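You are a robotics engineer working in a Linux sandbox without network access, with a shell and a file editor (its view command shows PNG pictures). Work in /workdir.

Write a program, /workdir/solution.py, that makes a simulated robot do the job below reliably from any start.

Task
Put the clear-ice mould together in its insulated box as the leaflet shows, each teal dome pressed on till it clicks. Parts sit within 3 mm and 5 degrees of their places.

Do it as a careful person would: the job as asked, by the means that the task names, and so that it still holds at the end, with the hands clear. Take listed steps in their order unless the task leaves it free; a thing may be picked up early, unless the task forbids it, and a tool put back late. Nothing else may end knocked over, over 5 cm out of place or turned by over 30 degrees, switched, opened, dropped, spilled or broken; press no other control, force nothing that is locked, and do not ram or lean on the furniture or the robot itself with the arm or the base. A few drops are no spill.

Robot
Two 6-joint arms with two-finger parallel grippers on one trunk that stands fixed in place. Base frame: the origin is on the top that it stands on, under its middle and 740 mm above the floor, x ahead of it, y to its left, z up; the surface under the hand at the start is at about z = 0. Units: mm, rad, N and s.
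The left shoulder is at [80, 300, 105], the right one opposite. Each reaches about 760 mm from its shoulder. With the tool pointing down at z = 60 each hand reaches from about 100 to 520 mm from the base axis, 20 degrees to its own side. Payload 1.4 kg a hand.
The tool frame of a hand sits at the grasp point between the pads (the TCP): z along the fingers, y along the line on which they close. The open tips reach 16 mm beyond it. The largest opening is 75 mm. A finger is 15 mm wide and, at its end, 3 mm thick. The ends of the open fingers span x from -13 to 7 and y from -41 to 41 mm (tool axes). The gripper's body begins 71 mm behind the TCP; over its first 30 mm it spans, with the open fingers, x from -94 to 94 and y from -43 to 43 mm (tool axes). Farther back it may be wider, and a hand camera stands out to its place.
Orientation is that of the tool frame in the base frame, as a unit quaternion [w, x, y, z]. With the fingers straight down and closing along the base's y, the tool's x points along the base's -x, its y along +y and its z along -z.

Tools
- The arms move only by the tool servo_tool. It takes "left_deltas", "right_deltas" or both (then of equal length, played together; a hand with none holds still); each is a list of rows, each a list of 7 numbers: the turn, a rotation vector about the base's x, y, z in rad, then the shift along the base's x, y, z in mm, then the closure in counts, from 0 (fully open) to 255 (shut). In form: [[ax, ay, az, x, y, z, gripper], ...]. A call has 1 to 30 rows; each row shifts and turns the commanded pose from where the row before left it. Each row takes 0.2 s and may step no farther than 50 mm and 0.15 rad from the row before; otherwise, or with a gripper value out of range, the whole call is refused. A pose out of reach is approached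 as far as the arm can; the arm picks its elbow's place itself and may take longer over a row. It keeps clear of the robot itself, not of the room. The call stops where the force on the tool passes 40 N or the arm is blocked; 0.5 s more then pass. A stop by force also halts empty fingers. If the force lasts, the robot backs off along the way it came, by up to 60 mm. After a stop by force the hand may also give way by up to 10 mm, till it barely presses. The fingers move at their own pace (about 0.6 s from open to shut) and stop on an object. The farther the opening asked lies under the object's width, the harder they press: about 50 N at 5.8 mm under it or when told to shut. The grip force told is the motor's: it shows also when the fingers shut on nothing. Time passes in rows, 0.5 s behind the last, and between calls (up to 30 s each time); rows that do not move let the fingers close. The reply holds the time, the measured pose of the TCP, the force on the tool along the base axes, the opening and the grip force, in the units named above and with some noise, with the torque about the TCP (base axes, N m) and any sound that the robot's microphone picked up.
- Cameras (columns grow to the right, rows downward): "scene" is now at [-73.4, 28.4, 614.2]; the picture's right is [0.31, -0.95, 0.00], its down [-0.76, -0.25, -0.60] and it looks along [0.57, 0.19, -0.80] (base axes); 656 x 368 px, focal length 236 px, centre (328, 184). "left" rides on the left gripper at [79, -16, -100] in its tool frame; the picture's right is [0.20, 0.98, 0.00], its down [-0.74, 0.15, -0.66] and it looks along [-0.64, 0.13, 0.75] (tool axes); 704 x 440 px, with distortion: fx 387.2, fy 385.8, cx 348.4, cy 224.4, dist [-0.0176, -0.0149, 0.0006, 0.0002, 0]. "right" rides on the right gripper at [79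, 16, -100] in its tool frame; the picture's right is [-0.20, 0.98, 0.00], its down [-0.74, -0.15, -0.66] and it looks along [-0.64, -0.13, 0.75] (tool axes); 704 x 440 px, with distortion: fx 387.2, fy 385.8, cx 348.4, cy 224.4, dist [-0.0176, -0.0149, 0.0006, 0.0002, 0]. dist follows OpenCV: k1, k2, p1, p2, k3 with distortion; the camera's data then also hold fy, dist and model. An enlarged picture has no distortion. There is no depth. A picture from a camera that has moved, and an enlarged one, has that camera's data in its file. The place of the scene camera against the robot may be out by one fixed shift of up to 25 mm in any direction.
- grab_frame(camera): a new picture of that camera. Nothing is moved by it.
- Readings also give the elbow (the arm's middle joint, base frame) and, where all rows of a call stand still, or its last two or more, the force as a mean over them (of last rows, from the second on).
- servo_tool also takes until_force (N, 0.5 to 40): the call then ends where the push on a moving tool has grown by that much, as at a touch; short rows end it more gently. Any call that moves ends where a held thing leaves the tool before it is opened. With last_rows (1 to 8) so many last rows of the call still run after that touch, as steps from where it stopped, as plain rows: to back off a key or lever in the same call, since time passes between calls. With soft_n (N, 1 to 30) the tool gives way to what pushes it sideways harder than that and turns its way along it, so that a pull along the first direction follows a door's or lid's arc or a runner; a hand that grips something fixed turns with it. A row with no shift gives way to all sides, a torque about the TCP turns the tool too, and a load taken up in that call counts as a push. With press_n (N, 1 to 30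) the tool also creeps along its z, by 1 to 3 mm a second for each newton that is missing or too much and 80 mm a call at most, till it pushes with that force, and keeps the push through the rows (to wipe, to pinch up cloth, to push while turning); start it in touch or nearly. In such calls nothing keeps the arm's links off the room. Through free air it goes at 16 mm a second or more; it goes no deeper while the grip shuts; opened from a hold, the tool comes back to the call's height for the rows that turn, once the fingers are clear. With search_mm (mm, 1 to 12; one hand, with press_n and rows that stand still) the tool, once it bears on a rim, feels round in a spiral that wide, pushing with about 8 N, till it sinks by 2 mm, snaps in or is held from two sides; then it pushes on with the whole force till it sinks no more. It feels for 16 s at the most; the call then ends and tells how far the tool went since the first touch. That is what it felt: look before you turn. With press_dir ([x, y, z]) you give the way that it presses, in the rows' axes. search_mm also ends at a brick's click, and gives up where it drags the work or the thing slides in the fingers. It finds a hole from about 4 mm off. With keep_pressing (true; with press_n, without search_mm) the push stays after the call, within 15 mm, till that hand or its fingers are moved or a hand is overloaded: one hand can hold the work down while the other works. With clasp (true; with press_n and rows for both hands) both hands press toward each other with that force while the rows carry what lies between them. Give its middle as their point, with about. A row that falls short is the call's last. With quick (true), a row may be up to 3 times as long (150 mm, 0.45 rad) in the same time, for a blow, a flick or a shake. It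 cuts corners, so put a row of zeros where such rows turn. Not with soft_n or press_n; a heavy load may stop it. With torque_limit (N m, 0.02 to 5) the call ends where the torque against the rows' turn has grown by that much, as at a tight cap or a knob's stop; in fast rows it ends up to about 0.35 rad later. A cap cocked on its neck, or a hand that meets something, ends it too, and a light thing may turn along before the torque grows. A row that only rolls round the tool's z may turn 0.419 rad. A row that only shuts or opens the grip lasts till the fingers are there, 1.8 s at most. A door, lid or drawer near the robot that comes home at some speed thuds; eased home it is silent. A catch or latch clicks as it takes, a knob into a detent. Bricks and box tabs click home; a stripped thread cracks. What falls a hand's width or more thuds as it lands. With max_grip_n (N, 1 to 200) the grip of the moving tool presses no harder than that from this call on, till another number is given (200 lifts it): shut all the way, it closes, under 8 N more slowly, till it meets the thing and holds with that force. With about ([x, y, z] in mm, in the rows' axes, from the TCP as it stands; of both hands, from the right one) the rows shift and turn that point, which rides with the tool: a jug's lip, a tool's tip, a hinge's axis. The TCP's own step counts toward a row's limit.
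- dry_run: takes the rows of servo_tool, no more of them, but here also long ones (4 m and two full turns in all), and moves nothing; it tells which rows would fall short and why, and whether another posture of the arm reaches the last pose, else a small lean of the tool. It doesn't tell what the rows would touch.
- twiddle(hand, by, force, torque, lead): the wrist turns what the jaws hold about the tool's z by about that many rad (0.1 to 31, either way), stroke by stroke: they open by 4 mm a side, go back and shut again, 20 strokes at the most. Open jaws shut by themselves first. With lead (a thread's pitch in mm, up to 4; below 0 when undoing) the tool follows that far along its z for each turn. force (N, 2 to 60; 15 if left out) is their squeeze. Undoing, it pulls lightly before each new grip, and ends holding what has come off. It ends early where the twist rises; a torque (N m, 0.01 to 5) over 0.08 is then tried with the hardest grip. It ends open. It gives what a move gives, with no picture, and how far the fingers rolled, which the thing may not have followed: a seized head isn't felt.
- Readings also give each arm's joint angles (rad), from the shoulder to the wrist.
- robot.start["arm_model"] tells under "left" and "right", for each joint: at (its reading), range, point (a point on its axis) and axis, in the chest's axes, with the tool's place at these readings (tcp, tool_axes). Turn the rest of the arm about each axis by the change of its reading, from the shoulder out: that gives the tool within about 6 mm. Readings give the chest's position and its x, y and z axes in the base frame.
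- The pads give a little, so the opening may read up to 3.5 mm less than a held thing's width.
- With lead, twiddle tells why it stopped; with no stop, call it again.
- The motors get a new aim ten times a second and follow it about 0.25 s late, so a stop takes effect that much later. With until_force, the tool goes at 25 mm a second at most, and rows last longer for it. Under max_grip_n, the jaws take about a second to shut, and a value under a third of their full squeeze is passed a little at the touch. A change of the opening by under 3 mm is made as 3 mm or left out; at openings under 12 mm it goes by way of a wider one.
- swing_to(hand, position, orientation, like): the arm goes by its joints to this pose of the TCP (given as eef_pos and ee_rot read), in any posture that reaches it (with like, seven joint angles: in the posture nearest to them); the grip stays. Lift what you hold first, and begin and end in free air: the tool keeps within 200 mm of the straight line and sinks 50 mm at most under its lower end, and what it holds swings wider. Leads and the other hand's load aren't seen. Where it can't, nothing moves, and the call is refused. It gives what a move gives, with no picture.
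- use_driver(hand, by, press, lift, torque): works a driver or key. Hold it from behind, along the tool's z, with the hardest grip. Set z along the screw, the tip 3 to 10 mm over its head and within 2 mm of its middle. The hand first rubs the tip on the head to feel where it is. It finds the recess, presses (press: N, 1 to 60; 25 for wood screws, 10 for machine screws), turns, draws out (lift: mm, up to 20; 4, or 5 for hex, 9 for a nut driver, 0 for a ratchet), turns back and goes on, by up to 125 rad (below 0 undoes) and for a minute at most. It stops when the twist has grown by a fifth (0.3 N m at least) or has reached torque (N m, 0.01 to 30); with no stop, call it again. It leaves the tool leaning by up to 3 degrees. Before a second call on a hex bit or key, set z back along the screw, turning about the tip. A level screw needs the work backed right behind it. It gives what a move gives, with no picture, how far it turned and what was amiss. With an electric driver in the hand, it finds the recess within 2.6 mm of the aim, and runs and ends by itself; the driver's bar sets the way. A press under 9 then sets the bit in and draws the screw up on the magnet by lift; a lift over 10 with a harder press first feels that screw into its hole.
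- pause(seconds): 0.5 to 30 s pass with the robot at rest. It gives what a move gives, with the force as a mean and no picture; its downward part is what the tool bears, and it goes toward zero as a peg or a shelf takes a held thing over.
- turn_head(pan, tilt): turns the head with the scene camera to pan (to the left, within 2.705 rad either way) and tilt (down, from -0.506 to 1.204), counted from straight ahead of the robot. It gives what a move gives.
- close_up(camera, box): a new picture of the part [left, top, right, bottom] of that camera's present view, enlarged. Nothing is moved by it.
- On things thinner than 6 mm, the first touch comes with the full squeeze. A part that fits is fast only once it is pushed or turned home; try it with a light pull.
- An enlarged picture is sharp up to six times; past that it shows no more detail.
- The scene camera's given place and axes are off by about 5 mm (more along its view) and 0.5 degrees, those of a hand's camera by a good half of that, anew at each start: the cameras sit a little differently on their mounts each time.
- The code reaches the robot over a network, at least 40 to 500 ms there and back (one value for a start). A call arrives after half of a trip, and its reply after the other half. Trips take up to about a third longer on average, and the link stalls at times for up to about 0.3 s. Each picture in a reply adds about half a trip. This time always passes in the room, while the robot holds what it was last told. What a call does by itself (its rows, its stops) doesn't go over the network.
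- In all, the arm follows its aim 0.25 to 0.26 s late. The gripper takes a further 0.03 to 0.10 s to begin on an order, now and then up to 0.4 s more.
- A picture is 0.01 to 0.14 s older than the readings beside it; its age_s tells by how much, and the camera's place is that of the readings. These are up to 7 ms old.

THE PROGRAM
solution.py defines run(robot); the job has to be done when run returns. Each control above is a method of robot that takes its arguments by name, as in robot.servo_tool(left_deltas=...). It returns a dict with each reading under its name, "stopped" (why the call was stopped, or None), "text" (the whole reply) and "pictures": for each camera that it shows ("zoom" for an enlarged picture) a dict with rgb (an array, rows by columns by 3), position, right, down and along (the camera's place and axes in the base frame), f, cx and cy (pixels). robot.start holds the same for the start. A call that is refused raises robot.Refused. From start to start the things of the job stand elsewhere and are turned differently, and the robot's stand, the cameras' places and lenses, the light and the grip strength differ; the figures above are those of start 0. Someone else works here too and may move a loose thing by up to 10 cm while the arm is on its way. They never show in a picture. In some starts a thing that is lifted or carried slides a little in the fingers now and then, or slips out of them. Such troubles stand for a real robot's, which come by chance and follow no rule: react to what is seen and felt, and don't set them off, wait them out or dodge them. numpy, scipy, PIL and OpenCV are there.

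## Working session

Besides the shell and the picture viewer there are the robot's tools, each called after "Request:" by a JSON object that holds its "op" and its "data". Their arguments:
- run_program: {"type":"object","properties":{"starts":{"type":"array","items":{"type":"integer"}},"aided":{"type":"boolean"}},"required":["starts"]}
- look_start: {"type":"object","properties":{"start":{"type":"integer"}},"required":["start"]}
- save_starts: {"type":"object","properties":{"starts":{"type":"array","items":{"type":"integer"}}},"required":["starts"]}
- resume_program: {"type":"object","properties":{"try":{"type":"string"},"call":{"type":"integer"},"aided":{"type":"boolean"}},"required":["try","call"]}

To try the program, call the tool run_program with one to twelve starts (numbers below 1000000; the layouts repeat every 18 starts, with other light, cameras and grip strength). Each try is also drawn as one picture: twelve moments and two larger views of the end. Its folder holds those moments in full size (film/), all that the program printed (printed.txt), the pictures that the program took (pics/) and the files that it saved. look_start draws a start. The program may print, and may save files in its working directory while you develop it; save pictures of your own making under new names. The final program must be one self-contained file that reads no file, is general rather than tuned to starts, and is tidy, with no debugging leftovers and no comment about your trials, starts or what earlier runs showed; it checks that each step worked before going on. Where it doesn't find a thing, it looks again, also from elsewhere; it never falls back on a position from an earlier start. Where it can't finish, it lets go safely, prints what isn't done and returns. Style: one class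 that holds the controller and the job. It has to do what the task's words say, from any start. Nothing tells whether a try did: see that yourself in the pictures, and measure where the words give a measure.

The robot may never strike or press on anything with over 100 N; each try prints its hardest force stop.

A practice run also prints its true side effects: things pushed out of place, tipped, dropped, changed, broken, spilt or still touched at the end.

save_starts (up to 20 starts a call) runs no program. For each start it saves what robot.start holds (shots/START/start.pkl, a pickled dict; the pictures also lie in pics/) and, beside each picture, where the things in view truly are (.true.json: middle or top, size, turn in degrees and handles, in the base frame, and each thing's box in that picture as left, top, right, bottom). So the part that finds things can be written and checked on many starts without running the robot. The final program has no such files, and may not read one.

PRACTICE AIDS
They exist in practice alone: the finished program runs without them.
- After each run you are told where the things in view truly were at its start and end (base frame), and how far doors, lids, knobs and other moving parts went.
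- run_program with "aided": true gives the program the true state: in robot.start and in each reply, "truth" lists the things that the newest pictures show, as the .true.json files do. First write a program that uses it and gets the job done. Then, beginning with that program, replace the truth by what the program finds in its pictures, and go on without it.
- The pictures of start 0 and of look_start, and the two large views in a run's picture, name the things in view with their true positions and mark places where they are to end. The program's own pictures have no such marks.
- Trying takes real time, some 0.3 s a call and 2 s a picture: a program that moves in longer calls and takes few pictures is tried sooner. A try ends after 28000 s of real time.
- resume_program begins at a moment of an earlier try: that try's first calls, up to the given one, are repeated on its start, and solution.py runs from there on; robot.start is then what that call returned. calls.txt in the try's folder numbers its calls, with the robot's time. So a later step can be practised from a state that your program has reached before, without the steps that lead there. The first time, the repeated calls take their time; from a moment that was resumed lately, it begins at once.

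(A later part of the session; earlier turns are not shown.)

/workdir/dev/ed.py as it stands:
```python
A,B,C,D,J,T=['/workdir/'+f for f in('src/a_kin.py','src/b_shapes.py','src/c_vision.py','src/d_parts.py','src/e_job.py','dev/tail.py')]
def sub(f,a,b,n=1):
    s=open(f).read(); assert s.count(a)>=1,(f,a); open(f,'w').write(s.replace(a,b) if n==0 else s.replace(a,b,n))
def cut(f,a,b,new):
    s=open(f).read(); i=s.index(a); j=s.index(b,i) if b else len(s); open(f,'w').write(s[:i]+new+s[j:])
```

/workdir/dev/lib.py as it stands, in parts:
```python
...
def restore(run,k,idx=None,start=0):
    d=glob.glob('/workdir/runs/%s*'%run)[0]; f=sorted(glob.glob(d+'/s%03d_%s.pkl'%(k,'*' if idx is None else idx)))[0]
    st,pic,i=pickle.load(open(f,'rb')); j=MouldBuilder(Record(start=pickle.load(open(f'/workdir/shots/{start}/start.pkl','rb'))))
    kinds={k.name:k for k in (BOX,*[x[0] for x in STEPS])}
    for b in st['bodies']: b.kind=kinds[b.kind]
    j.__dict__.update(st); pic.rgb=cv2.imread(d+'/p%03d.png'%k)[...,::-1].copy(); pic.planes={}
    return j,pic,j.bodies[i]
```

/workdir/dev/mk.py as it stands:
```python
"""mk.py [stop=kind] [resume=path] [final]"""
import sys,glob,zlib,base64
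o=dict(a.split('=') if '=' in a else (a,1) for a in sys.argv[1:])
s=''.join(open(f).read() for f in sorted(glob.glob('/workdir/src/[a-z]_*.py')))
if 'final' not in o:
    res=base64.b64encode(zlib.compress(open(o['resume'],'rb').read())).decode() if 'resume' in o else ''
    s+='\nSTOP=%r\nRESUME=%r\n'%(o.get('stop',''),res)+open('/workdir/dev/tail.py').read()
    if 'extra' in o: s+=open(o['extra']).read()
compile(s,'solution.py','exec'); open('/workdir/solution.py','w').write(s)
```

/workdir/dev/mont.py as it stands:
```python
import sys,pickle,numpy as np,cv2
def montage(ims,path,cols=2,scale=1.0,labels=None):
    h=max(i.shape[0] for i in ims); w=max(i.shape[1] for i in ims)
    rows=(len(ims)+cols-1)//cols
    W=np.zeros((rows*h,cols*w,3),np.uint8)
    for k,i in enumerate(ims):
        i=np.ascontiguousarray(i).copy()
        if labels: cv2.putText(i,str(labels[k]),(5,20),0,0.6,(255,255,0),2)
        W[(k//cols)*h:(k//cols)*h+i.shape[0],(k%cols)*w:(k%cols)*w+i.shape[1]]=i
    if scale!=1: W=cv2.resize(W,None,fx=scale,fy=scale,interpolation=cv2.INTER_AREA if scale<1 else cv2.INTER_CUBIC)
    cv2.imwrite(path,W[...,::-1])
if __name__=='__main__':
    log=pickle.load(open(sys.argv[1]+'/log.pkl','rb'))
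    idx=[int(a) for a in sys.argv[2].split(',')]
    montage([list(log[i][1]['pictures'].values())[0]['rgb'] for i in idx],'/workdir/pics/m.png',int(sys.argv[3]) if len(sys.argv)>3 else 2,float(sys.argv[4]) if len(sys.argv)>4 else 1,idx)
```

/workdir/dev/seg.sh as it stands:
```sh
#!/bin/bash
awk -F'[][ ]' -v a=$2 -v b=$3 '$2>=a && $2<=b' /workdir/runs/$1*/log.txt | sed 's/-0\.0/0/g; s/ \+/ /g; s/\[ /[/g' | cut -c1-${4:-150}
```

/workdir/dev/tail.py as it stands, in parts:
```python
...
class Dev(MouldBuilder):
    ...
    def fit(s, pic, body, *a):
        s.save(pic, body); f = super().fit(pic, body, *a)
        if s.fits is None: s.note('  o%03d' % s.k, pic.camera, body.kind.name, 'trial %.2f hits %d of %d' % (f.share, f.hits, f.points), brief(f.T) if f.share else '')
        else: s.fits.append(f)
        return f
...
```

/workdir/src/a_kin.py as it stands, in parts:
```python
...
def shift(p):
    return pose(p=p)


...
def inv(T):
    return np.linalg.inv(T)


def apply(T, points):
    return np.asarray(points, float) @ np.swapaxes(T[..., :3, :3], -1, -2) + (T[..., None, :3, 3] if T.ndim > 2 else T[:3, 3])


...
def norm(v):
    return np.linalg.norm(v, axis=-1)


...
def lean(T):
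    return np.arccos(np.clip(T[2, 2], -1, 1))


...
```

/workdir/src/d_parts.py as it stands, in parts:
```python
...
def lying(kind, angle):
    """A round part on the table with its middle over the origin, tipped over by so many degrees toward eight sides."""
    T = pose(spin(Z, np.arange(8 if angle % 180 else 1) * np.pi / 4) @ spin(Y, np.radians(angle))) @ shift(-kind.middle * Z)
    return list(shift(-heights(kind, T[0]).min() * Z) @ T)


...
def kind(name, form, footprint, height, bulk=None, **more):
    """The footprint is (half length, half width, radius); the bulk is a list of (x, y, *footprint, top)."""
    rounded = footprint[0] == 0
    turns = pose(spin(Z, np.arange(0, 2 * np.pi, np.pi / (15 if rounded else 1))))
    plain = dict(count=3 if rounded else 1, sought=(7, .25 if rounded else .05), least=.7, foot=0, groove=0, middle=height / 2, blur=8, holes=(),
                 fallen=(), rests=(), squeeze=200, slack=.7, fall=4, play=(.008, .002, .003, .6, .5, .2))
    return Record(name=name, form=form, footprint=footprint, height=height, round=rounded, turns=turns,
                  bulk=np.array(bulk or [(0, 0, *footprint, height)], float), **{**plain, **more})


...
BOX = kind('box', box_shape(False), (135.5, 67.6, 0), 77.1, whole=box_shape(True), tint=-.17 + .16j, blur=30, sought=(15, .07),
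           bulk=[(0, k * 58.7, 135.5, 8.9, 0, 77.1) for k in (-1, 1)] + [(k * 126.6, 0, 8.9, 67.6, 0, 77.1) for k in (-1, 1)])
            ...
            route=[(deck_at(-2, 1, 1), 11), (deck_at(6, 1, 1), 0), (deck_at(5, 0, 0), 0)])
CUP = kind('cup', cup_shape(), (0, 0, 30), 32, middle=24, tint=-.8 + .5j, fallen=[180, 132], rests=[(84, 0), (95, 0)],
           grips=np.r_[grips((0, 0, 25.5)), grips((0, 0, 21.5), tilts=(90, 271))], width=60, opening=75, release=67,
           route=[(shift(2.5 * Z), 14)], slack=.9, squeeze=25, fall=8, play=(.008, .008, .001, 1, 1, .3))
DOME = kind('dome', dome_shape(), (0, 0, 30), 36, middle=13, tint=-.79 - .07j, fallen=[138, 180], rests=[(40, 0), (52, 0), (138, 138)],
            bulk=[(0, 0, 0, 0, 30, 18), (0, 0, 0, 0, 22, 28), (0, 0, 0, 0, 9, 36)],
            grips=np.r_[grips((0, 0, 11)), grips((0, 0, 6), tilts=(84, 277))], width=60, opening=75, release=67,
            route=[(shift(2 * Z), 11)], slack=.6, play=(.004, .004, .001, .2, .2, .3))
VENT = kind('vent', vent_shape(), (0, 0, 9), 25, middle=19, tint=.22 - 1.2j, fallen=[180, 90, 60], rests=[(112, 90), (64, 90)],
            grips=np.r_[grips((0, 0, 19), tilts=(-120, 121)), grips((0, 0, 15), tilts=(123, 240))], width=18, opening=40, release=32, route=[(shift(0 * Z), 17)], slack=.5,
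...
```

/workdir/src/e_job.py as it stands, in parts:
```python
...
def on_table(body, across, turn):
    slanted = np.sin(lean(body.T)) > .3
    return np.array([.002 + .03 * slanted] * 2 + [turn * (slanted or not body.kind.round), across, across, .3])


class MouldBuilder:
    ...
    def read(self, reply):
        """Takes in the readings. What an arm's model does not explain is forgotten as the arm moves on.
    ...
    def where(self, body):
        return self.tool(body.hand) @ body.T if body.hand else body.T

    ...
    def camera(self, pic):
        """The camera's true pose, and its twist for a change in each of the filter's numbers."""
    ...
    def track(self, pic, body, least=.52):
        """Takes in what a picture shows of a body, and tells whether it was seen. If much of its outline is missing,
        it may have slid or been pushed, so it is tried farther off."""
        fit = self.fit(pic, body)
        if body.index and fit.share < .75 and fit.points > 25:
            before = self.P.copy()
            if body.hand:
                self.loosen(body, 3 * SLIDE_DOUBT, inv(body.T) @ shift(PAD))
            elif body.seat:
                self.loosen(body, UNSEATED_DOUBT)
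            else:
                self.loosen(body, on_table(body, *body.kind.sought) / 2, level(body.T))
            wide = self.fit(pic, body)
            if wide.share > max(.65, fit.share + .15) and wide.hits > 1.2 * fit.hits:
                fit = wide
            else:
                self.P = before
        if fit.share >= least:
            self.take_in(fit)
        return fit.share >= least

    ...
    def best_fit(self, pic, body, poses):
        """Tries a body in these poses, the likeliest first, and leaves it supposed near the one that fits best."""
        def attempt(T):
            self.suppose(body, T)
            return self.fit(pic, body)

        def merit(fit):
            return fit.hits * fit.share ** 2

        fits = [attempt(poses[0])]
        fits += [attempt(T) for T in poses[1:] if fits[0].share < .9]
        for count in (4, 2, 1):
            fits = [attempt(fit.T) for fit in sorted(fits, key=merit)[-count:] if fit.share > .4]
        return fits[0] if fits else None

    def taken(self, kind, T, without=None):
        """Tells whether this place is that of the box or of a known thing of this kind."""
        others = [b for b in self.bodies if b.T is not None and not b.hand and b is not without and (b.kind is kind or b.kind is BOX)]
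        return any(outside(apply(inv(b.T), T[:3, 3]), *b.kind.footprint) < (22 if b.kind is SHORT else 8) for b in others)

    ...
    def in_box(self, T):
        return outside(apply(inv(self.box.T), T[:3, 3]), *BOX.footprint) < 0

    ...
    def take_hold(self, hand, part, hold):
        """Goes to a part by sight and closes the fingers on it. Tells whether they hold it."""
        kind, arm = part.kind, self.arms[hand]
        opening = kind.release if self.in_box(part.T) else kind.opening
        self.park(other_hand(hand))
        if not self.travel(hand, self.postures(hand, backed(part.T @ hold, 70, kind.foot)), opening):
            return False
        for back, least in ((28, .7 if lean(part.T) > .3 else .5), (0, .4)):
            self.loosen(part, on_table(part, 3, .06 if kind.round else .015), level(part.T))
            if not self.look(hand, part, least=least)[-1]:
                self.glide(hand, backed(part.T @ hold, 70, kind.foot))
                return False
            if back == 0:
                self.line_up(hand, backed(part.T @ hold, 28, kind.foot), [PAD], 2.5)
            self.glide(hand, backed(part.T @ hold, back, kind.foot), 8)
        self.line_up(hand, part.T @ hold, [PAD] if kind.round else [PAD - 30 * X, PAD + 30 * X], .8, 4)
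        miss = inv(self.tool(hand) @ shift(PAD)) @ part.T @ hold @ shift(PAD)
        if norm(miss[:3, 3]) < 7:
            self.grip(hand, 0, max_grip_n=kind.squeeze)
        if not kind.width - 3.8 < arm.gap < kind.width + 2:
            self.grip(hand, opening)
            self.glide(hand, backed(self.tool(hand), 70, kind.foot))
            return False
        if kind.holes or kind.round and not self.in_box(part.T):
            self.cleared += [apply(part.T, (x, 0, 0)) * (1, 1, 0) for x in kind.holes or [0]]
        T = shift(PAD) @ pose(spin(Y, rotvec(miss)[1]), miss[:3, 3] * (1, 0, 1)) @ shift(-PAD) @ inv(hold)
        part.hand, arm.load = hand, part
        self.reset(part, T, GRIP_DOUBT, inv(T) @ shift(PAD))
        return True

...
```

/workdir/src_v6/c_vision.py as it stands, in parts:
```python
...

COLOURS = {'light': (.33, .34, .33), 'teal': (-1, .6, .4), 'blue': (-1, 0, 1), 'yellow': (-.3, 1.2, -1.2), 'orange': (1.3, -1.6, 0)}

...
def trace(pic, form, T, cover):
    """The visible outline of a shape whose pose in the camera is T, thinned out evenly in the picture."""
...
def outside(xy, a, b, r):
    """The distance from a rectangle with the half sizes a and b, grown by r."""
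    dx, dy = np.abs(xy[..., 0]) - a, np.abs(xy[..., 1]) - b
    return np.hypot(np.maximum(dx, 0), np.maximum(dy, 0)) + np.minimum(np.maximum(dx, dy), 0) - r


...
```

```bash
cd /workdir/dev; python3 - <<'P'
import cv2,glob
from mont import montage
L=[('021_start52',128),('021_start53',114),('019_start21',117),('021_start42',97)]
montage([cv2.imread('/workdir/runs/%s/o%03d.jpg'%a)[...,::-1] for a in L],'/workdir/pics/m.png',2,1,['%s %d'%a for a in L])
P
./seg.sh 021_start52 428 436 140 | grep " o1"; ./seg.sh 019_start21 390 396 140 | grep " o1"
```

```text
[432 704] o128 left box OK 0.89 55 of 62 u2 0.5 d [0. -0. 0.1] [0.3 0. -0.4] (463.1 99.2 0.5|0 0.1 90.5)
[432 704] o128 left deck WIDE 0.65/0.85 68 of 80 u2 1.3 d [-2.5 0. -0. ] [0.3 1.5 0.4] (461.6 99.6 72.9|-2.5 0.1 90.4)
[432 704] o128 left cup FAIL 0.00 0 of 0 
[432 704] o128 left dome OK 0.90 31 of 38 u2 3.4 d [0.4 0.1 -0.1] [1.2 -1.7 -0.1] (462.7 100.9 87.8|-2.1 0.3 90.4)
[432 704] o128 left vent OK 0.82 59 of 71 u2 2.3 d [2.2 0.5 -0. ] [-0. -0.8 -0.4] (462.5 100.9 112.6|0.1 0.8 90.3)
[434 710] o129 scene box OK 0.64/0.64 110 of 172 u2 0.2 d [0. -0. -0.] [-0.1 -0.1 0.1] (463.1 99.2 0.5|0 0.1 90.5)
[434 710] o129 scene deck OK 0.98 254 of 258 u2 21.2 d [1.7 -0.1 -0. ] [0.7 -0.6 0.4] (462.7 100.3 72.9|-0.5 0.2 90.3)
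[434 710] o129 scene cup OK 0.72/0.70 30 of 41 u2 0.2 d [0. -0. -0.] [-0.1 -0.2 -0.1] (463.3 100.8 59.8|-0.6 0.5 90.3)
[434 710] o129 scene dome OK 0.86 69 of 85 u2 0.3 d [-0.1 0. 0. ] [0.1 0. -0.1] (463.0 101.2 87.6|-0.7 0.6 90.3)
[434 710] o129 scene vent OK 0.88 63 of 70 u2 0.1 d [-0.1 0.1 0. ] [-0. -0.1 -0.1] (462.8 101.3 112.6|0.1 0.9 90.3)
[435 710] o130 scene box OK 0.62/0.71 107 of 172 u2 0.3 d [0. -0. -0.] [-0.2 0. 0.1] (463.2 99.1 0.5|0 0.1 90.5)
[435 710] o130 scene deck OK 0.95 248 of 262 u2 3.0 d [-0.2 0. -0.1] [1.1 0.1 0.2] (463.1 100.3 72.7|-0.2 0.1 90.4)
[435 710] o130 scene cup OK 0.80 28 of 33 u2 0.5 d [0. 0. -0.] [-0.3 -0.6 0. ] (463.2 178.1 59.6|-0.1 0.1 90.4)
[435 710] o130 scene dome OK 0.90 99 of 116 u2 0.1 d [0.1 -0. -0. ] [-0. -0.1 -0. ] (463.2 178.1 87.5|-0.1 0.1 90.4)
[393 646] o117 left box OK 1.00 69 of 69 u2 1.4 d [0.1 -0. 0. ] [0.4 1. -0.7] (456.8 150.3 0.8|-0.2 0.1 90.1)
[393 646] o117 left deck WIDE 0.30/0.78 63 of 81 u2 1.4 d [-2.6 0.3 -0.3] [-0.5 0.8 0.1] (454.8 151.0 72.7|-2.6 0.4 89.8)
[393 646] o117 left cup FAIL 0.00 0 of 3 
[393 646] o117 left dome WIDE 0.31/0.95 90 of 101 u2 1.0 d [1.9 -0.3 0. ] [-0.1 -2.3 0. ] (456.5 150.9 87.7|-0.5 0.2 89.8)
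[393 646] o117 left vent held OK 0.77 35 of 61 u2 0.4 d [0.2 -0.1 -0. ] [0. -0.1 1.3] (451.5 153.2 151.3|-2.3 0.8 89.9)
[395 648] o118 left box OK 0.90 70 of 78 u2 0.6 d [0.1 0. -0. ] [-0.1 0.6 -0.2] (456.8 150.3 0.8|-0.2 0.1 90.1)
[395 648] o118 left deck OK 0.74/0.78 54 of 73 u2 0.7 d [0. 0. -0.1] [-0.1 0.4 0.4] (454.7 151.0 72.9|-2.4 0.4 89.8)
[395 648] o118 left cup FAIL 0.00 0 of 24 
[395 648] o118 left dome OK 0.91 92 of 112 u2 0.6 d [0.1 -0. 0. ] [0. 0.2 0.3] (456.1 150.9 88.0|-0.4 0.2 89.8)
[395 648] o118 left vent held OK 0.82 40 of 61 u2 0.1 d [-0. 0.1 -0. ] [-0. -0.2 -0.1] (455.7 150.8 131.0|0.1 0.2 89.8)
```

View /workdir/pics/m.png

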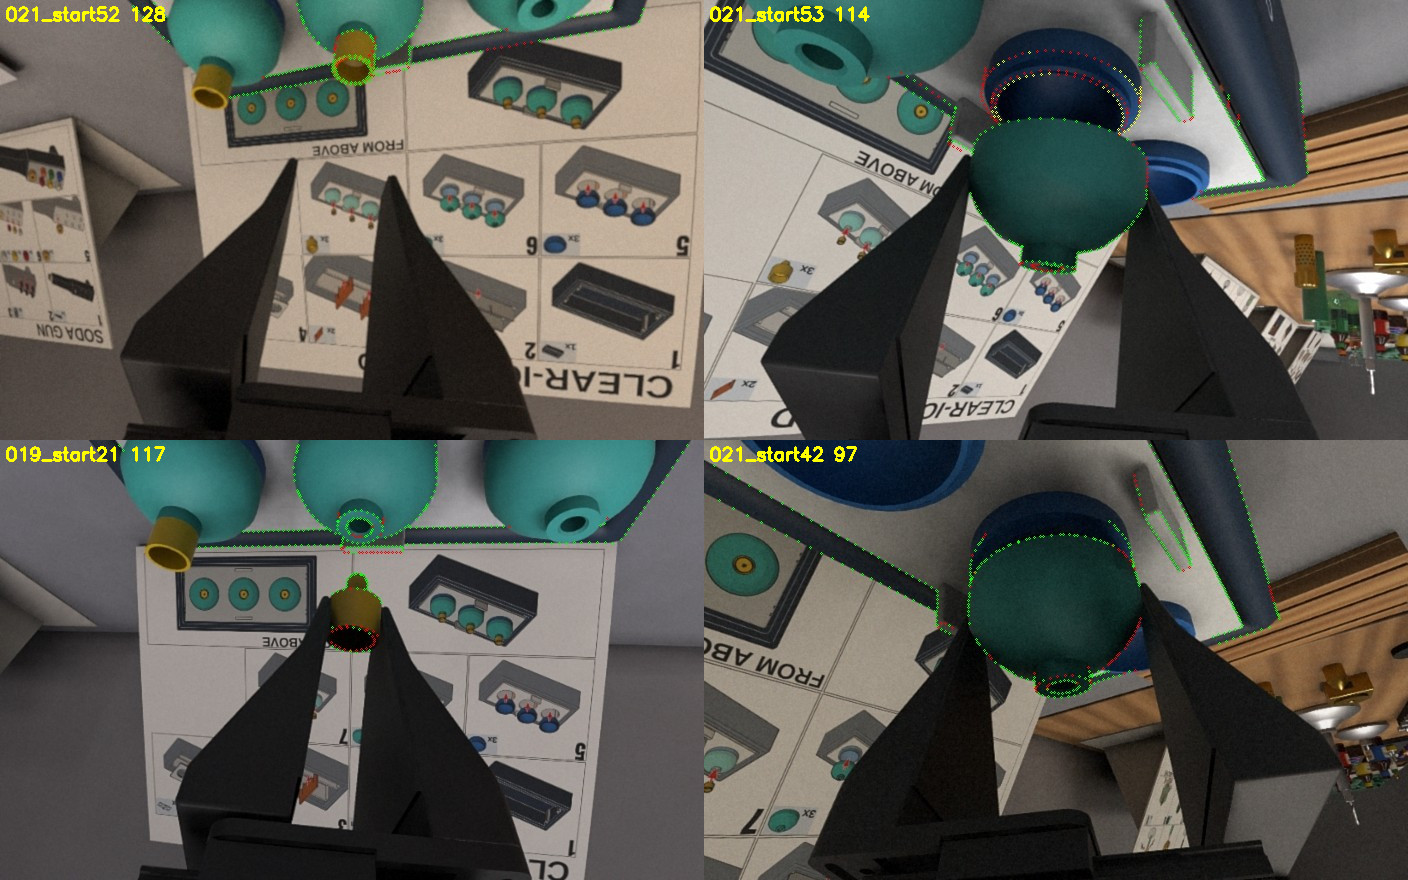

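```bash
cd /workdir/dev; cat > t11.py <<'P'
from lib import *
import re,random
random.seed(int(sys.argv[1])); name=sys.argv[2]; col={'cup':'blue','dome':'teal'}[name]
opts={'blue':[(-1,0,1),(0,-1.5,1.5),(-.4,-.9,1.3)],'teal':[(-1,.6,.4),(-1,1.3,-.3),(-1,1,0)]}[col]
L=[]
for f in glob.glob('/workdir/runs/02[13]_*/log.txt'):
    for l in open(f):
        m=re.match(r'\[\d+ \d+\] +o(\d+) (\w+) %s +(held)? *(OK|WIDE|FAIL) \S+ \d+ of (\d+)'%name,l)
        if m and int(m[5])>25: L.append((f.split('/')[-2],int(m[1])))
random.shuffle(L); R={}
for run,k in L[:260]:
    for g in glob.glob('/workdir/runs/%s/s%03d_*.pkl'%(run,k)):
        j,pic,b=restore(run+'/',k,int(g.split('_')[-1][:-4]))
        if b.kind.name!=name: continue
        dome=any(o.kind is DOME and o.T is not None and (o.seat or o.hand) and norm(j.where(o)[:3,3]-j.where(b)[:3,3])<70 for o in j.bodies if o is not b)
        key=('scene' if pic.camera=='scene' else 'hand','held' if b.hand else 'seated' if b.seat else 'loose','by dome'*dome); r=[]
        for c in opts:
            COLOURS[col]=c; pic.planes={}; f=j.fit(pic,b); r.append((f.share,f.u@f.u if f.share else np.nan,np.median(f.trace.strength[f.trace.hit,0]) if f.share else np.nan))
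        R.setdefault(key,[]).append(r)
for key in sorted(R):
    a=np.array(R[key]); print(name,key,len(a),'share',a[:,:,0].mean(0),'low',(a[:,:,0]<.6).mean(0),'u2',np.nanmedian(a[:,:,1],0),'str',np.nanmedian(a[:,:,2],0))
P
(python3 t11.py 0 cup > /tmp/a0 2>&1 & python3 t11.py 0 dome > /tmp/a1 2>&1; wait); cat /tmp/a0 /tmp/a1
```

```text
Traceback (most recent call last):
  File "/workdir/dev/t11.py", line 13, in <module>
    j,pic,b=restore(run+'/',k,int(g.split('_')[-1][:-4]))
            ~~~~~~~^^^^^^^^^^^^^^^^^^^^^^^^^^^^^^^^^^^^^^
  File "/workdir/dev/lib.py", line 38, in restore
    d=glob.glob('/workdir/runs/%s*'%run)[0]; f=sorted(glob.glob(d+'/s%03d_%s.pkl'%(k,'*' if idx is None else idx)))[0]
                                               ~~~~~~~~~~~~~~~~~~~~~~~~~~~~~~~~~~~~~~~~~~~~~~~~~~~~~~~~~~~~~~~~~~~~^^^
IndexError: list index out of range
Traceback (most recent call last):
  File "/workdir/dev/t11.py", line 13, in <module>
    j,pic,b=restore(run+'/',k,int(g.split('_')[-1][:-4]))
            ~~~~~~~^^^^^^^^^^^^^^^^^^^^^^^^^^^^^^^^^^^^^^
  File "/workdir/dev/lib.py", line 38, in restore
    d=glob.glob('/workdir/runs/%s*'%run)[0]; f=sorted(glob.glob(d+'/s%03d_%s.pkl'%(k,'*' if idx is None else idx)))[0]
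                                               ~~~~~~~~~~~~~~~~~~~~~~~~~~~~~~~~~~~~~~~~~~~~~~~~~~~~~~~~~~~~~~~~~~~~^^^
IndexError: list index out of range
```

```bash
cd /workdir/dev; sed -i "s|d=glob.glob('/workdir/runs/%s\*'%run)\[0\]; f=sorted|d=sorted(glob.glob('/workdir/runs/%s*'%run))[0]; f=sorted|" lib.py; sed -i "s|run+'/'|run|" t11.py; (python3 t11.py 0 cup > /tmp/a0 2>&1 & python3 t11.py 0 dome > /tmp/a1 2>&1; wait); cat /tmp/a0 /tmp/a1
```

```text
cup ('hand', 'held', '') 45 share [0.7  0.71 0.71] low [0.16 0.09 0.09] u2 [0.18 0.19 0.18] str [7.66 6.53 7.17]
cup ('hand', 'loose', '') 47 share [0.82 0.81 0.82] low [0.04 0.04 0.04] u2 [0.78 0.99 0.9 ] str [10.52  9.27  9.86]
cup ('hand', 'seated', '') 28 share [0.53 0.54 0.53] low [0.36 0.36 0.36] u2 [2.4  2.1  2.35] str [14.36 13.46 13.82]
cup ('hand', 'seated', 'by dome') 64 share [0.54 0.5  0.55] low [0.58 0.64 0.55] u2 [0.28 0.26 0.27] str [6.76 6.65 6.36]
cup ('scene', 'seated', '') 39 share [0.65 0.66 0.66] low [0.18 0.18 0.18] u2 [2.49 2.28 2.38] str [28.1  24.59 26.35]
cup ('scene', 'seated', 'by dome') 37 share [0.71 0.59 0.74] low [0.08 0.54 0.05] u2 [0.41 0.53 0.48] str [7.58 6.97 6.68]
dome ('hand', 'held', '') 73 share [0.8  0.82 0.81] low [0.08 0.08 0.07] u2 [0.18 0.22 0.2 ] str [5.81 6.   5.84]
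dome ('hand', 'loose', '') 82 share [0.92 0.93 0.93] low [0.01 0.01 0.01] u2 [0.59 0.61 0.64] str [8.93 9.71 9.42]
dome ('hand', 'seated', '') 66 share [0.71 0.72 0.73] low [0.29 0.29 0.29] u2 [0.65 0.62 0.64] str [11.14 11.48 11.31]
dome ('scene', 'seated', '') 39 share [0.8  0.85 0.85] low [0.13 0.13 0.13] u2 [0.27 0.24 0.2 ] str [15.42 15.2  14.54]
```

```bash
cd /workdir/dev; python3 - <<'P'
from ed import *
sub(C,"'teal': (-1, .6, .4), 'blue': (-1, 0, 1)","'teal': (-1, 1, 0), 'blue': (-.4, -.9, 1.3)")
sub(J,"""        it may have slid or been pushed, so it is tried farther off.\"\"\"""","""        it may have slid or been pushed, so it is tried farther off; what is settled is moved only on strong evidence.\"\"\"""")
sub(J,"""            if wide.share > max(.65, fit.share + .15) and wide.hits > 1.2 * fit.hits:""","""            settled = body.seat or body is self.box
            if wide.share > max(.65, fit.share + .15) and wide.hits - fit.hits > (45 if settled else .2 * fit.hits):""")
P
./seg.sh 023_start3 256 279 150 | grep -v "FOUND\|trial"; echo; ./seg.sh 023_start8 164 190 190 | grep -v "FOUND\|trial\| OK "
```

```text
[256 563] o085 left box OK 0.94 49 of 52 u2 1.6 d [0.1 -0.1 0. ] [1. -0.2 -0.7] (460.2 147.7 0.7|0 0.2 90.2)
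[256 563] o085 left deck OK 0.79 145 of 184 u2 10.8 d [0. 0. 0.] [-0.2 1.6 -1. ] (458.4 147.9 72.1|0.1 0.2 90.3)
[256 563] o085 left cup OK 0.69/0.72 31 of 39 u2 0.1 d [-0.1 -0.1 0. ] [0. 0.1 -0.1] (458.7 69.8 59.3|-0.1 0.1 90.3)
[256 563] o085 left dome FAIL 0.40/0.44 41 of 115 u2 0.3 d [0. 0. -0.] [-0. 0.1 -0.1] 
[257 569] move l 18 z 194.1 e [-0.3 0.4 0.4] eq [-1 -3 1 -3 3 -2] F [1 1 1] gap 75.0 
[257 569] SEATED False unseen
[259 569] PLAN dome left tilt 18 grip [0. 0. 11.] cost 1.9 (192.2 -10.1 -0.4|-0.1 -0.1 0.0) -> (460.4 69.8 87.9|0 0.2 90.2)
[259 569] plan cpu 2.2
[260 569] o087 scene box OK 0.79 144 of 182 u2 0.2 d [0. 0. 0.] [-0.1 0.1 0.1] (460.2 147.6 0.7|0 0.2 90.2)
[260 569] o087 scene deck OK 0.92 295 of 321 u2 8.8 d [-0.1 0. -0. ] [0.8 1.7 -0.6] (458.3 148.5 72.3|-0.1 0.2 90.2)
[260 569] o087 scene cup OK 0.82 134 of 175 u2 2.6 d [0.6 -0.1 0. ] [0.4 0.5 -0.3] (458.1 70.8 59.3|0.6 0.1 90.2)
[262 585] move l 31 z 90.5 e [1.3 -1.9 0.5] eq [3 6 -8 0 -6 -8] F [0 0 0] gap 75.0 
[263 585] o088 left dome OK 0.94 106 of 123 u2 0.5 d [-0.1 0.1 -0. ] [-1.7 0. 0.3] (190.8 -10.0 -0.4|-0.1 0 0.0)
[264 588] move l 6 z 49.0 e [0. 1. 0.2] eq [0 -3 3 1 2 0] F [1 0 0] gap 75.0 
[265 588] o089 left dome OK 0.94 113 of 127 u2 0.2 d [-0. 0. 0.] [0.3 0.2 0.4] (191.1 -9.7 -0.3|-0.1 0 0.0)
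[266 591] move l 4 z 28.0 e [-1.1 2.2 6.7] eq [0 -12 -14 34 0 1] F [-1 1 7] gap 74.8 
[267 592] move l 1 z 27.8 e [0.2 0.5 5. ] eq [2 -17 0 6 -1 2] F [-1 4 7] gap 74.8 
[268 593] move l 1 z 27.8 e [-0.2 0.1 5.2] eq [0 -17 0 6 -1 1] F [-1 4 7] gap 74.8 
[269 594] move l 1 z 27.7 e [-0.1 -0. 5. ] eq [-1 -16 -1 6 1 1] F [-2 3 5] gap 74.8 
[270 596] move l 1 z 27.7 e [0.1 -0.5 5.1] eq [0 -16 -1 4 0 1] F [-2 3 7] gap 74.8 
[271 597] !! servo_tool stopped in row 1 (left hand): the force on the tool passed its limit at 40 N (the readings are from after the stop); the comma
[271 597] grip 0 gap 25.5 dz 16.3
[272 599] grip 75 gap 75.0 dz -4.6
[273 601] move l 5 z 97.9 e [-5.1 10.7 -11.3] eq [0 3 34 13 1 -4] F [0 -1 0] gap 75.0 
[273 601] TAKE_HOLD False
[278 614] move l 31 z 194.6 e [0.6 0.3 1.2] eq [-6 1 -6 2 7 7] F [0 0 1] gap 75.0 
[278 614] PLAN dome left tilt 15 grip [0. 0. 11.] cost 2.1 (197.0 -36.1 0.2|-0.1 0 0.0) -> (458.4 70.8 87.3|0 0.2 90.2)
[278 614] plan cpu 2.6
[279 614] o091 scene box OK 0.80 144 of 181 u2 0.2 d [0. 0. 0.] [-0. -0. 0.1] (460.1 147.6 0.7|0 0.2 90.2)
[279 614] o091 scene deck OK 0.92 294 of 320 u2 8.7 d [-0.1 0. -0. ] [0.8 1.7 -0.6] (458.3 148.5 72.3|-0.1 0.2 90.2)
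[279 614] o091 scene cup OK 0.81 133 of 175 u2 2.7 d [0.6 -0.1 0. ] [0.4 0.5 -0.3] (458.1 70.8 59.3|0.5 0.1 90.2)

[164 368] SEATED True (0.3 0.6 -0.3|0.6)
[164 368] PLAN cup right tilt 45 grip [-0. 0. 21.5] cost 9.6 (531.2 -67.2 31.9|180.0 0 -180.0) -> (299.2 68.7 32.3|-180.0 85.0 -180.0)
[164 368] NOTE detour
[164 368] NOTE fallen
[164 368] plan cpu 11.3
[166 387] move r 25 z 83.6 e [0.9 -1.2 -0. ] eq [1 -4 6 -8 -12 -5] F [-3 -2 -1] gap 75.1 
[168 390] move r 6 z 44.5 e [1.2 -0.7 0.7] eq [-2 1 -2 -1 1 1] F [0 0 1] gap 75.1 
[170 392] move r 4 z 25.2 e [-0.6 -2.1 7.1] eq [-5 -12 -8 20 5 1] F [-1 -1 3] gap 74.7 
[171 394] move r 1 z 23.5 e [0.1 -1.5 3. ] eq [-4 -7 3 1 4 2] F [-4 -2 2] gap 74.7 
[172 395] move r 1 z 22.6 e [-0.5 -0. 3.4] eq [-2 -5 -3 7 7 0] F [-3 0 3] gap 74.7 
[173 396] move r 1 z 22.3 e [-0.6 -0.7 3.2] eq [-2 -8 2 3 4 -2] F [-3 -1 3] gap 74.7 
[174 398] move r 1 z 21.6 e [-0.5 0.9 2.4] eq [0 -3 -3 4 5 -2] F [-4 0 4] gap 74.7 
[175 400] grip 0 gap 58.1 dz -6.4
[175 400] TAKE_HOLD True
[176 402] move r 4 (531.2 -64.2 38.2|-179.8 -1.0 -179.7) e [-0.1 -0.2 -3.5] eq [0 7 -1 1 -2 2] F [0 1 0] gap 58.1 
[177 404] move r 4 (529.8 -91.5 89.8|-179.8 -0.8 -179.9) e [0.9 -1.1 0.1] eq [-2 5 -11 10 -3 -2] F [2 1 -2] gap 58.1 
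[178 411] move r 26 (295.2 67.5 60.9|-95.3 -4.2 -90.1) e [-0.8 -0.9 -1.1] eq [-1 -4 6 -1 9 -4] F [0 -1 0] gap 58.1 
[179 411] o067 right box FAIL 0.00 0 of 14 
[180 414] move r 6 (294.6 72.7 44.6|-94.7 -4.6 -88.9) e [-1.7 0.3 -0.1] eq [4 1 -3 8 0 -1] F [0 0 2] gap 58.1 
[181 415] move r 2 (299.0 70.6 43.3|-94.6 -4.4 -89.5) e [-0.6 0.2 0.2] eq [1 -1 0 1 0 -3] F [0 0 1] gap 58.1 
[182 415] o068 right box FAIL 0.00 0 of 9 
[183 418] move r 4 (298.6 69.1 33.0|-95.2 -5.8 -89.5) e [-0.8 0.7 0.4] eq [1 -2 0 0 3 0] F [-1 -1 2] gap 57.0 
[184 420] move r 1 (298.9 69.4 33.0|-95.0 -5.8 -89.5) e [-0.3 0.5 0.8] eq [1 0 -2 0 -2 -2] F [0 -2 0] gap 57.0 
[184 420] LOWER True
[184 420] PUT True
[185 421] move r 1 z 40.3 e [-0.1 0.7 0.9] eq [1 0 -2 -1 -2 0] F [-1 0 0] gap 57.0 
[186 422] grip 67 gap 67.0 dz -0.1
[187 424] !! servo_tool stopped in row 4 (right hand): the arm was blocked; the commanded pose is now the measured one stopped in row 4 (right hand): the arm was blocked; the commanded pose 
[187 424] move r 3 z 59.5 e [-0.8 1. -1.8] eq [1 5 -4 2 6 -5] F [0 1 -1] gap 67.0 
[188 427] !! servo_tool stopped in row 5 (right hand): the arm was blocked; the commanded pose is now the measured one stopped in row 5 (right hand): the arm was blocked; the commanded pose 
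[188 427] move r 4 z 106.4 e [0.2 0.7 0.4] eq [-2 -1 -4 2 8 4] F [0 0 0] gap 67.0 
[188 427] LET_GO None
```

```bash
cd /workdir/dev; python3 - <<'P'
import cv2,glob
from mont import montage
L=[('023_start3/o088.jpg'),('023_start3/o089.jpg'),('023_start8/o065.jpg'),('023_start8/o066.jpg')]
montage([cv2.imread('/workdir/runs/'+a)[...,::-1] for a in L],'/workdir/pics/m.png',2,.8,L)
P
./seg.sh 023_start8 165 170 150 | grep " o0"
```

```text
[165 368] o064 scene box OK 0.66/0.67 118 of 179 u2 0.1 d [0. 0. -0.] [-0. -0. 0.] (444.4 99.1 0.5|-0.1 0.2 89.8)
[167 387] o065 right cup OK 0.88 95 of 107 u2 1.1 d [0. 0.1 -0. ] [1. 2.6 1. ] (530.4 -65.3 31.8|180.0 0 -180.0)
[169 390] o066 right cup OK 0.79 95 of 118 u2 0.2 d [-0. 0. -0.] [0.1 0.9 0.4] (530.3 -64.4 31.7|180.0 0 -180.0)
```

View /workdir/pics/m.png

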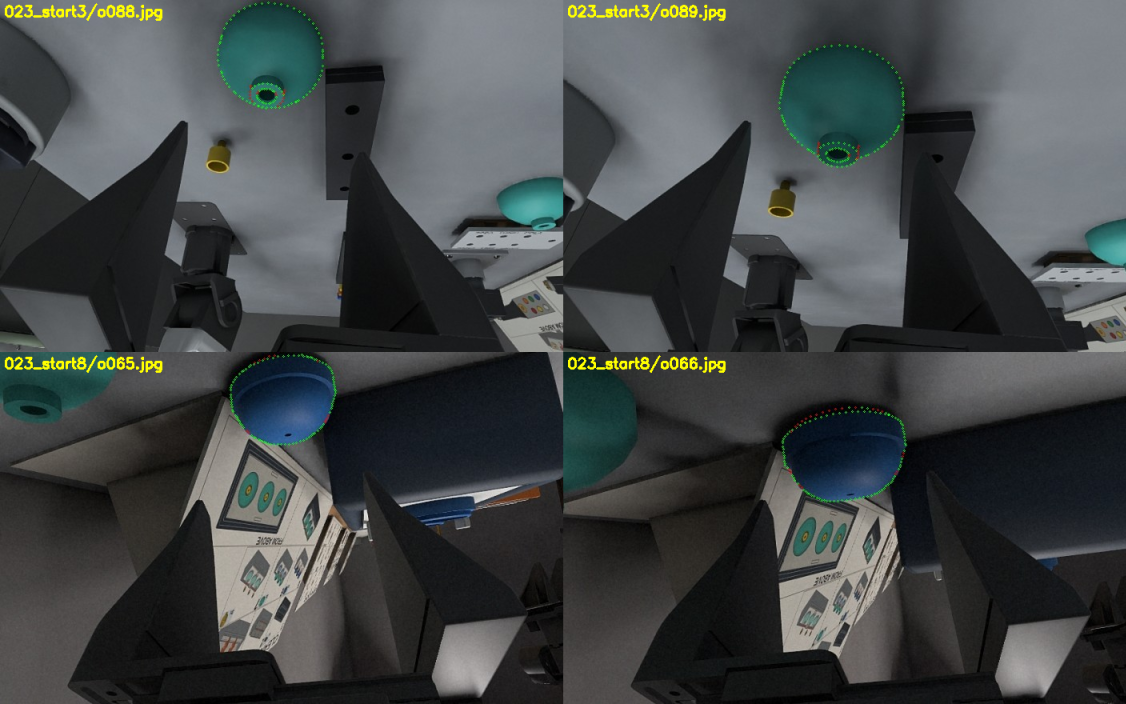

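```bash
cd /workdir/dev; ./seg.sh 023_start1 208 250 120 | grep "scene cup\|left cup\|right cup" | awk '{print $3,$4,$7}' | sort | awk '{k=$1" "$2; if($3>m[k])m[k]=$3; n[k]++}END{for(k in m)print k,m[k],n[k]}' | sort | tr '\n' ';'; echo; ./seg.sh 023_start14 258 300 120 | grep "scene cup\|left cup\|right cup" | awk '{print $3,$4,$7}' | sort | awk '{k=$1" "$2; if($3>m[k])m[k]=$3; n[k]++}END{for(k in m)print k,m[k],n[k]}' | sort| tr '\n' ';'
```

```text
o074 left 0.86 2;o075 scene 0.80 2;o076 left OK 2;o076 scene 0.83 15;o077 left OK 2;o077 scene 0.47 15;o078 left OK 3;o078 scene 0.46 15;o079 left 0.87 1;o079 right  1;o079 scene 0.68/0.82 14;o080 left 0.00/0.11 11;o080 scene 0.82 3;o081 left 0.60/0.80 11;o081 right 0.00/0.28 1;o082 left 0.86 1;o082 right 0.58/0.71 11;o082 scene 0.92 4;o083 left 0.82 1;o083 right  11;o083 scene 0.37 10;o084 left OK 1;o084 right  10;o084 scene 0.83 2;o085 left OK 3;o085 right  10;o086 left OK 2;o086 right  10;o087 left OK 2;o087 right  10;o088 left OK 1;o088 right 0.39 10;o088 scene 0.76 1;o089 scene 0.78 1;
o091 scene 0.41 11;o092 scene 0.39 10;o093 scene 0.37 10;o094 scene 0.38 10;o095 left  10;o096 left  10;o097 right 0.37 10;o098 right  10;o099 right  10;o100 right 0.28 10;o101 right 0.45 13;o102 right 0.35 10;o103 right  10;
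```

```bash
cd /workdir/dev; python3 - <<'P'
import cv2,glob
from mont import montage
L=['023_start1/p076.png','023_start1/p077.png','023_start1/p088.png','023_start14/p091.png','023_start14/p101.png','023_start14/p102.png']
montage([cv2.resize(cv2.imread('/workdir/runs/'+a)[...,::-1],(480,300)) for a in L],'/workdir/pics/m.png',3,1,L)
P
ls ../runs/023_start14/film | tail -3
```

```text
09_562s.png
10_574s.png
11_654s.png
```

View /workdir/pics/m.png

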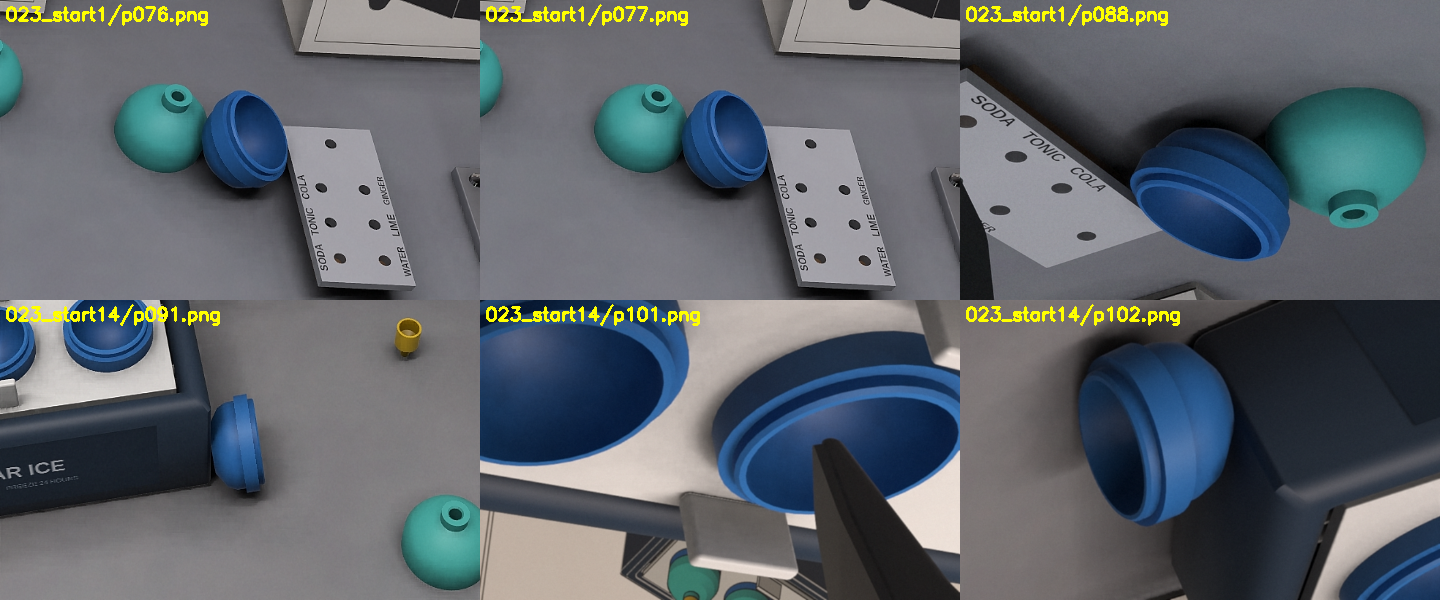

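```bash
cd /workdir/dev; cat > t12.py <<'P'
from lib import *
import re
CUP.fallen=[180,135,100,68,35]; S=float(sys.argv[2])
def on_table(body, across, turn):
    slanted = np.sin(lean(body.T)) > .3
    return np.array([.002 + S * slanted] * 2 + [turn * (slanted or not body.kind.round), across, across, .3+1*slanted])
L=[]
for f in sorted(glob.glob('/workdir/runs/023_*/log.txt')):
    seen=set()
    for l in open(f):
        m=re.match(r'\[(\d+) \d+\] +o(\d+) (\w+) cup trial (\S+)',l)
        if m and m[2] not in seen: seen.add(m[2]); L.append((f.split('/')[-2],int(m[2]),float(m[4]),int(m[1])))
L=[a for a in L if a[3]>40][int(sys.argv[1])::2]
for run,k,s,n in L:
    j,pic,b=restore(run,k); kind=b.kind
    if kind is not CUP: continue
    T=b.T.copy(); eye=j.camera(pic)[0][:3,3]; away=(T[:3,3]-eye)*(1,1,0)/eye[2]; t=time.time()
    f=j.best_fit(pic,b,[T]+[shift(away*(kind.middle-apply(r,kind.middle*Z)[2]))@T@r for a in kind.fallen for r in lying(kind,a)])
    if f: print(run[4:],k,pic.camera[0],'up %.2f'%s,'-> %.2f %d lean %.0f'%(f.share,f.hits,np.degrees(lean(f.T))),flush=True)
P
(timeout 570 python3 t12.py 0 .1 > /tmp/a0 2>&1 & timeout 570 python3 t12.py 1 .1 > /tmp/a1 2>&1; wait); cat /tmp/a0 /tmp/a1 | sort -k5 -n | awk '$7>.55' | tr '\n' ';' | sed 's/start//g; s/lean //g'
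```

```text
14 97 r up 0.17 -> 0.77 85 97;1 88 r up 0.21 -> 0.87 158 28;6 38 s up 0.22 -> 0.95 73 128;1 76 s up 0.23 -> 0.91 162 27;1 77 s up 0.23 -> 0.92 163 27;1 65 s up 0.25 -> 0.91 162 27;6 49 s up 0.25 -> 0.74 68 133;1 49 s up 0.26 -> 0.90 157 27;1 58 s up 0.26 -> 0.91 160 27;1 78 s up 0.26 -> 0.89 153 27;1 79 s up 0.26 -> 0.91 162 27;1 40 s up 0.30 -> 0.90 158 27;2 39 s up 0.33 -> 0.86 78 180;1 48 s up 0.35 -> 0.90 82 180;13 46 s up 0.35 -> 0.97 85 180;6 56 s up 0.36 -> 0.96 77 180;3 37 s up 0.37 -> 0.95 90 180;0 51 s up 0.38 -> 0.95 84 180;14 55 s up 0.38 -> 0.97 72 180;4 37 s up 0.40 -> 0.91 71 180;8 44 s up 0.43 -> 0.97 68 180;10 48 s up 0.83 -> 0.82 184 0;0 43 r up 0.85 -> 0.84 195 0;0 39 s up 0.86 -> 0.83 182 0;11 39 s up 0.86 -> 0.86 195 0;3 58 s up 0.86 -> 0.87 195 0;5 39 s up 0.86 -> 0.86 184 0;8 36 r up 0.86 -> 0.85 201 0;8 69 s up 0.86 -> 0.88 184 0;10 47 s up 0.87 -> 0.87 195 0;11 55 s up 0.87 -> 0.86 192 0;10 56 s up 0.88 -> 0.87 189 0;11 63 s up 0.89 -> 0.86 198 0;13 38 s up 0.89 -> 0.87 193 0;5 55 s up 0.89 -> 0.88 172 0;5 47 s up 0.90 -> 0.89 176 0;6 62 s up 0.90 -> 0.91 193 0;0 71 s up 0.91 -> 0.90 192 0;1 66 s up 0.91 -> 0.92 199 0;11 47 s up 0.91 -> 0.89 202 0;14 39 s up 0.91 -> 0.91 173 0;14 73 s up 0.92 -> 0.92 197 0;14 82 s up 0.92 -> 0.91 195 0;2 61 s up 0.92 -> 0.91 200 0;13 67 s up 0.93 -> 0.92 203 0;
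```

```bash
cd /workdir/dev; python3 - <<'P'
from ed import *
sub(D,"fallen=[180, 132], rests","fallen=[180, 135, 100, 68, 35], rests")
sub(D,"fallen=[138, 180], rests","fallen=[138, 180, 100, 28], rests")
sub(D,"least=.7, foot=0,","least=.7, sure=.72, foot=0,")
sub(D,"middle=19, tint=.22 - 1.2j,","middle=19, tint=.22 - 1.2j, sure=.9,")
sub(J,"if fits[0].share < .9]","if fits[0].share < body.kind.sure]")
sub(J,"""    return np.array([.002 + .03 * slanted] * 2 + [turn * (slanted or not body.kind.round), across, across, .3])""",
"""    return np.array([.002 + .35 * turn * slanted] * 2 + [turn * (slanted or not body.kind.round), across, across, .3 + slanted])""")
sub(J,"return any(outside(apply(inv(b.T), T[:3, 3]), *b.kind.footprint)","return any(outside(apply(inv(b.T) @ T, kind.middle * Z), *b.kind.footprint)")
sub(J,"T[:3, 3]), *BOX.footprint) < 0","T[:3, 3]), *BOX.footprint) < -8")
sub(J,"if norm(miss[:3, 3]) < 7:","if norm(miss[:3, 3]) < (5 if kind.round else 7):")
P
cat > t13.py <<'P'
from lib import *
import re
name=sys.argv[2]; L=[]
for f in sorted(sum((glob.glob('/workdir/runs/%s_*/log.txt'%r) for r in sys.argv[3].split(',')),[])):
    seen=set(); txt=open(f).read()
    for l in txt.split('\n'):
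        m=re.match(r'\[(\d+) \d+\] +o(\d+) (\w+) %s trial (\S+)'%name,l)
        if m and m[2] not in seen: seen.add(m[2]); L.append((f.split('/')[-2],int(m[2]),float(m[4]),int(m[1])))
L=[a for a in L if a[2]<float(sys.argv[4])][int(sys.argv[1])::2]
for run,k,s,n in L:
    j,pic,b=restore(run,k); kind=b.kind
    if kind.name!=name: continue
    T=b.T.copy(); eye=j.camera(pic)[0][:3,3]; away=(T[:3,3]-eye)*(1,1,0)/eye[2]; t=time.time()
    f=j.best_fit(pic,b,[T]+[shift(away*(kind.middle-apply(r,kind.middle*Z)[2]))@T@r for a in kind.fallen for r in lying(kind,a)])
    if f: print(run,k,pic.camera[0],'up %.2f'%s,'-> %.2f %d lean %.0f'%(f.share,f.hits,np.degrees(lean(f.T))),flush=True)
P
run(){ (timeout 280 python3 t13.py 0 $@ > /tmp/a0 2>&1 & timeout 280 python3 t13.py 1 $@ > /tmp/a1 2>&1; wait); cat /tmp/a0 /tmp/a1 | sort -k5 -n | awk '$7>.55' | tr '\n' ';' | sed 's/_start/ /g; s/lean //g'; echo; }; run dome 023,021 .85; run vent 021,019 .8
```

```text
023 8 170 l up 0.00 -> 0.60 20 180;023 0 121 s up 0.27 -> 0.97 77 135;023 10 114 s up 0.27 -> 0.97 98 138;023 11 112 s up 0.28 -> 0.97 82 138;023 2 104 s up 0.31 -> 0.97 98 138;023 13 103 s up 0.36 -> 0.95 87 138;023 13 83 s up 0.41 -> 0.96 71 138;023 10 95 s up 0.43 -> 0.96 74 138;023 11 130 s up 0.43 -> 1.00 72 139;023 2 84 s up 0.43 -> 0.99 77 137;023 0 103 s up 0.48 -> 0.93 64 137;
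021 63 178 s up 0.00 -> 0.56 16 90;021 63 170 s up 0.27 -> 0.70 52 90;021 63 148 s up 0.28 -> 0.76 48 60;021 63 151 s up 0.28 -> 0.74 47 60;019 25 138 s up 0.30 -> 0.93 66 91;019 27 153 s up 0.32 -> 0.74 53 90;021 61 140 s up 0.32 -> 0.96 65 89;021 63 154 s up 0.33 -> 0.74 57 89;021 63 176 s up 0.34 -> 0.73 54 90;021 63 183 s up 0.36 -> 0.73 54 90;021 51 121 s up 0.37 -> 0.79 57 91;019 45 164 s up 0.40 -> 0.87 65 91;021 40 139 s up 0.41 -> 0.95 67 90;019 27 21 s up 0.68 -> 0.93 68 180;021 61 21 s up 0.73 -> 0.79 53 180;019 45 21 s up 0.76 -> 0.92 57 180;019 25 20 s up 0.78 -> 0.88 59 180;
```

```bash
cd /workdir/runs; for f in 01[0-9]*/log.txt 021*/log.txt 023*/log.txt; do awk -v f=$f '/PLAN/{p=$4" "$5; pn=$1} /TAKE_HOLD True/{t=$2+0} /held thing left/{print f, p, $1, $2+0-t}' $f; done | sed 's/\/log.txt//'; ls -d 01[0-9]* 021* 023* | cut -c1-3 | uniq -c | tr '\n' ' '; grep -c "TAKE_HOLD True" 01[0-9]*/log.txt 021*/log.txt 023*/log.txt | awk -F: '{s+=$2}END{print s}'
```

```text
013_start2 dome right [367 6
018_start2 dome left [357 6
018_start6 vent left [403 5
019_start20 dome left [345 4
019_start33 dome right [291 6
021_start46 long baffle [44 3
021_start46 cup left [349 4
021_start53 cup right [253 4
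023_start11 cup right [146 3
023_start14 cup left [216 4
023_start6 cup right [113 3
      2 010       4 011       1 012      12 013       1 014       1 015       8 016       1 017      12 018      12 019      12 021      12 023 816
```

```bash
cd /workdir; rm -rf src_v6; cp -r src src_v6; python3 dev/mk.py; df -h /workdir | tail -1; du -sh runs
```

```text
/dev/vda        252G   19G   63G  23% /
17G	runs
```

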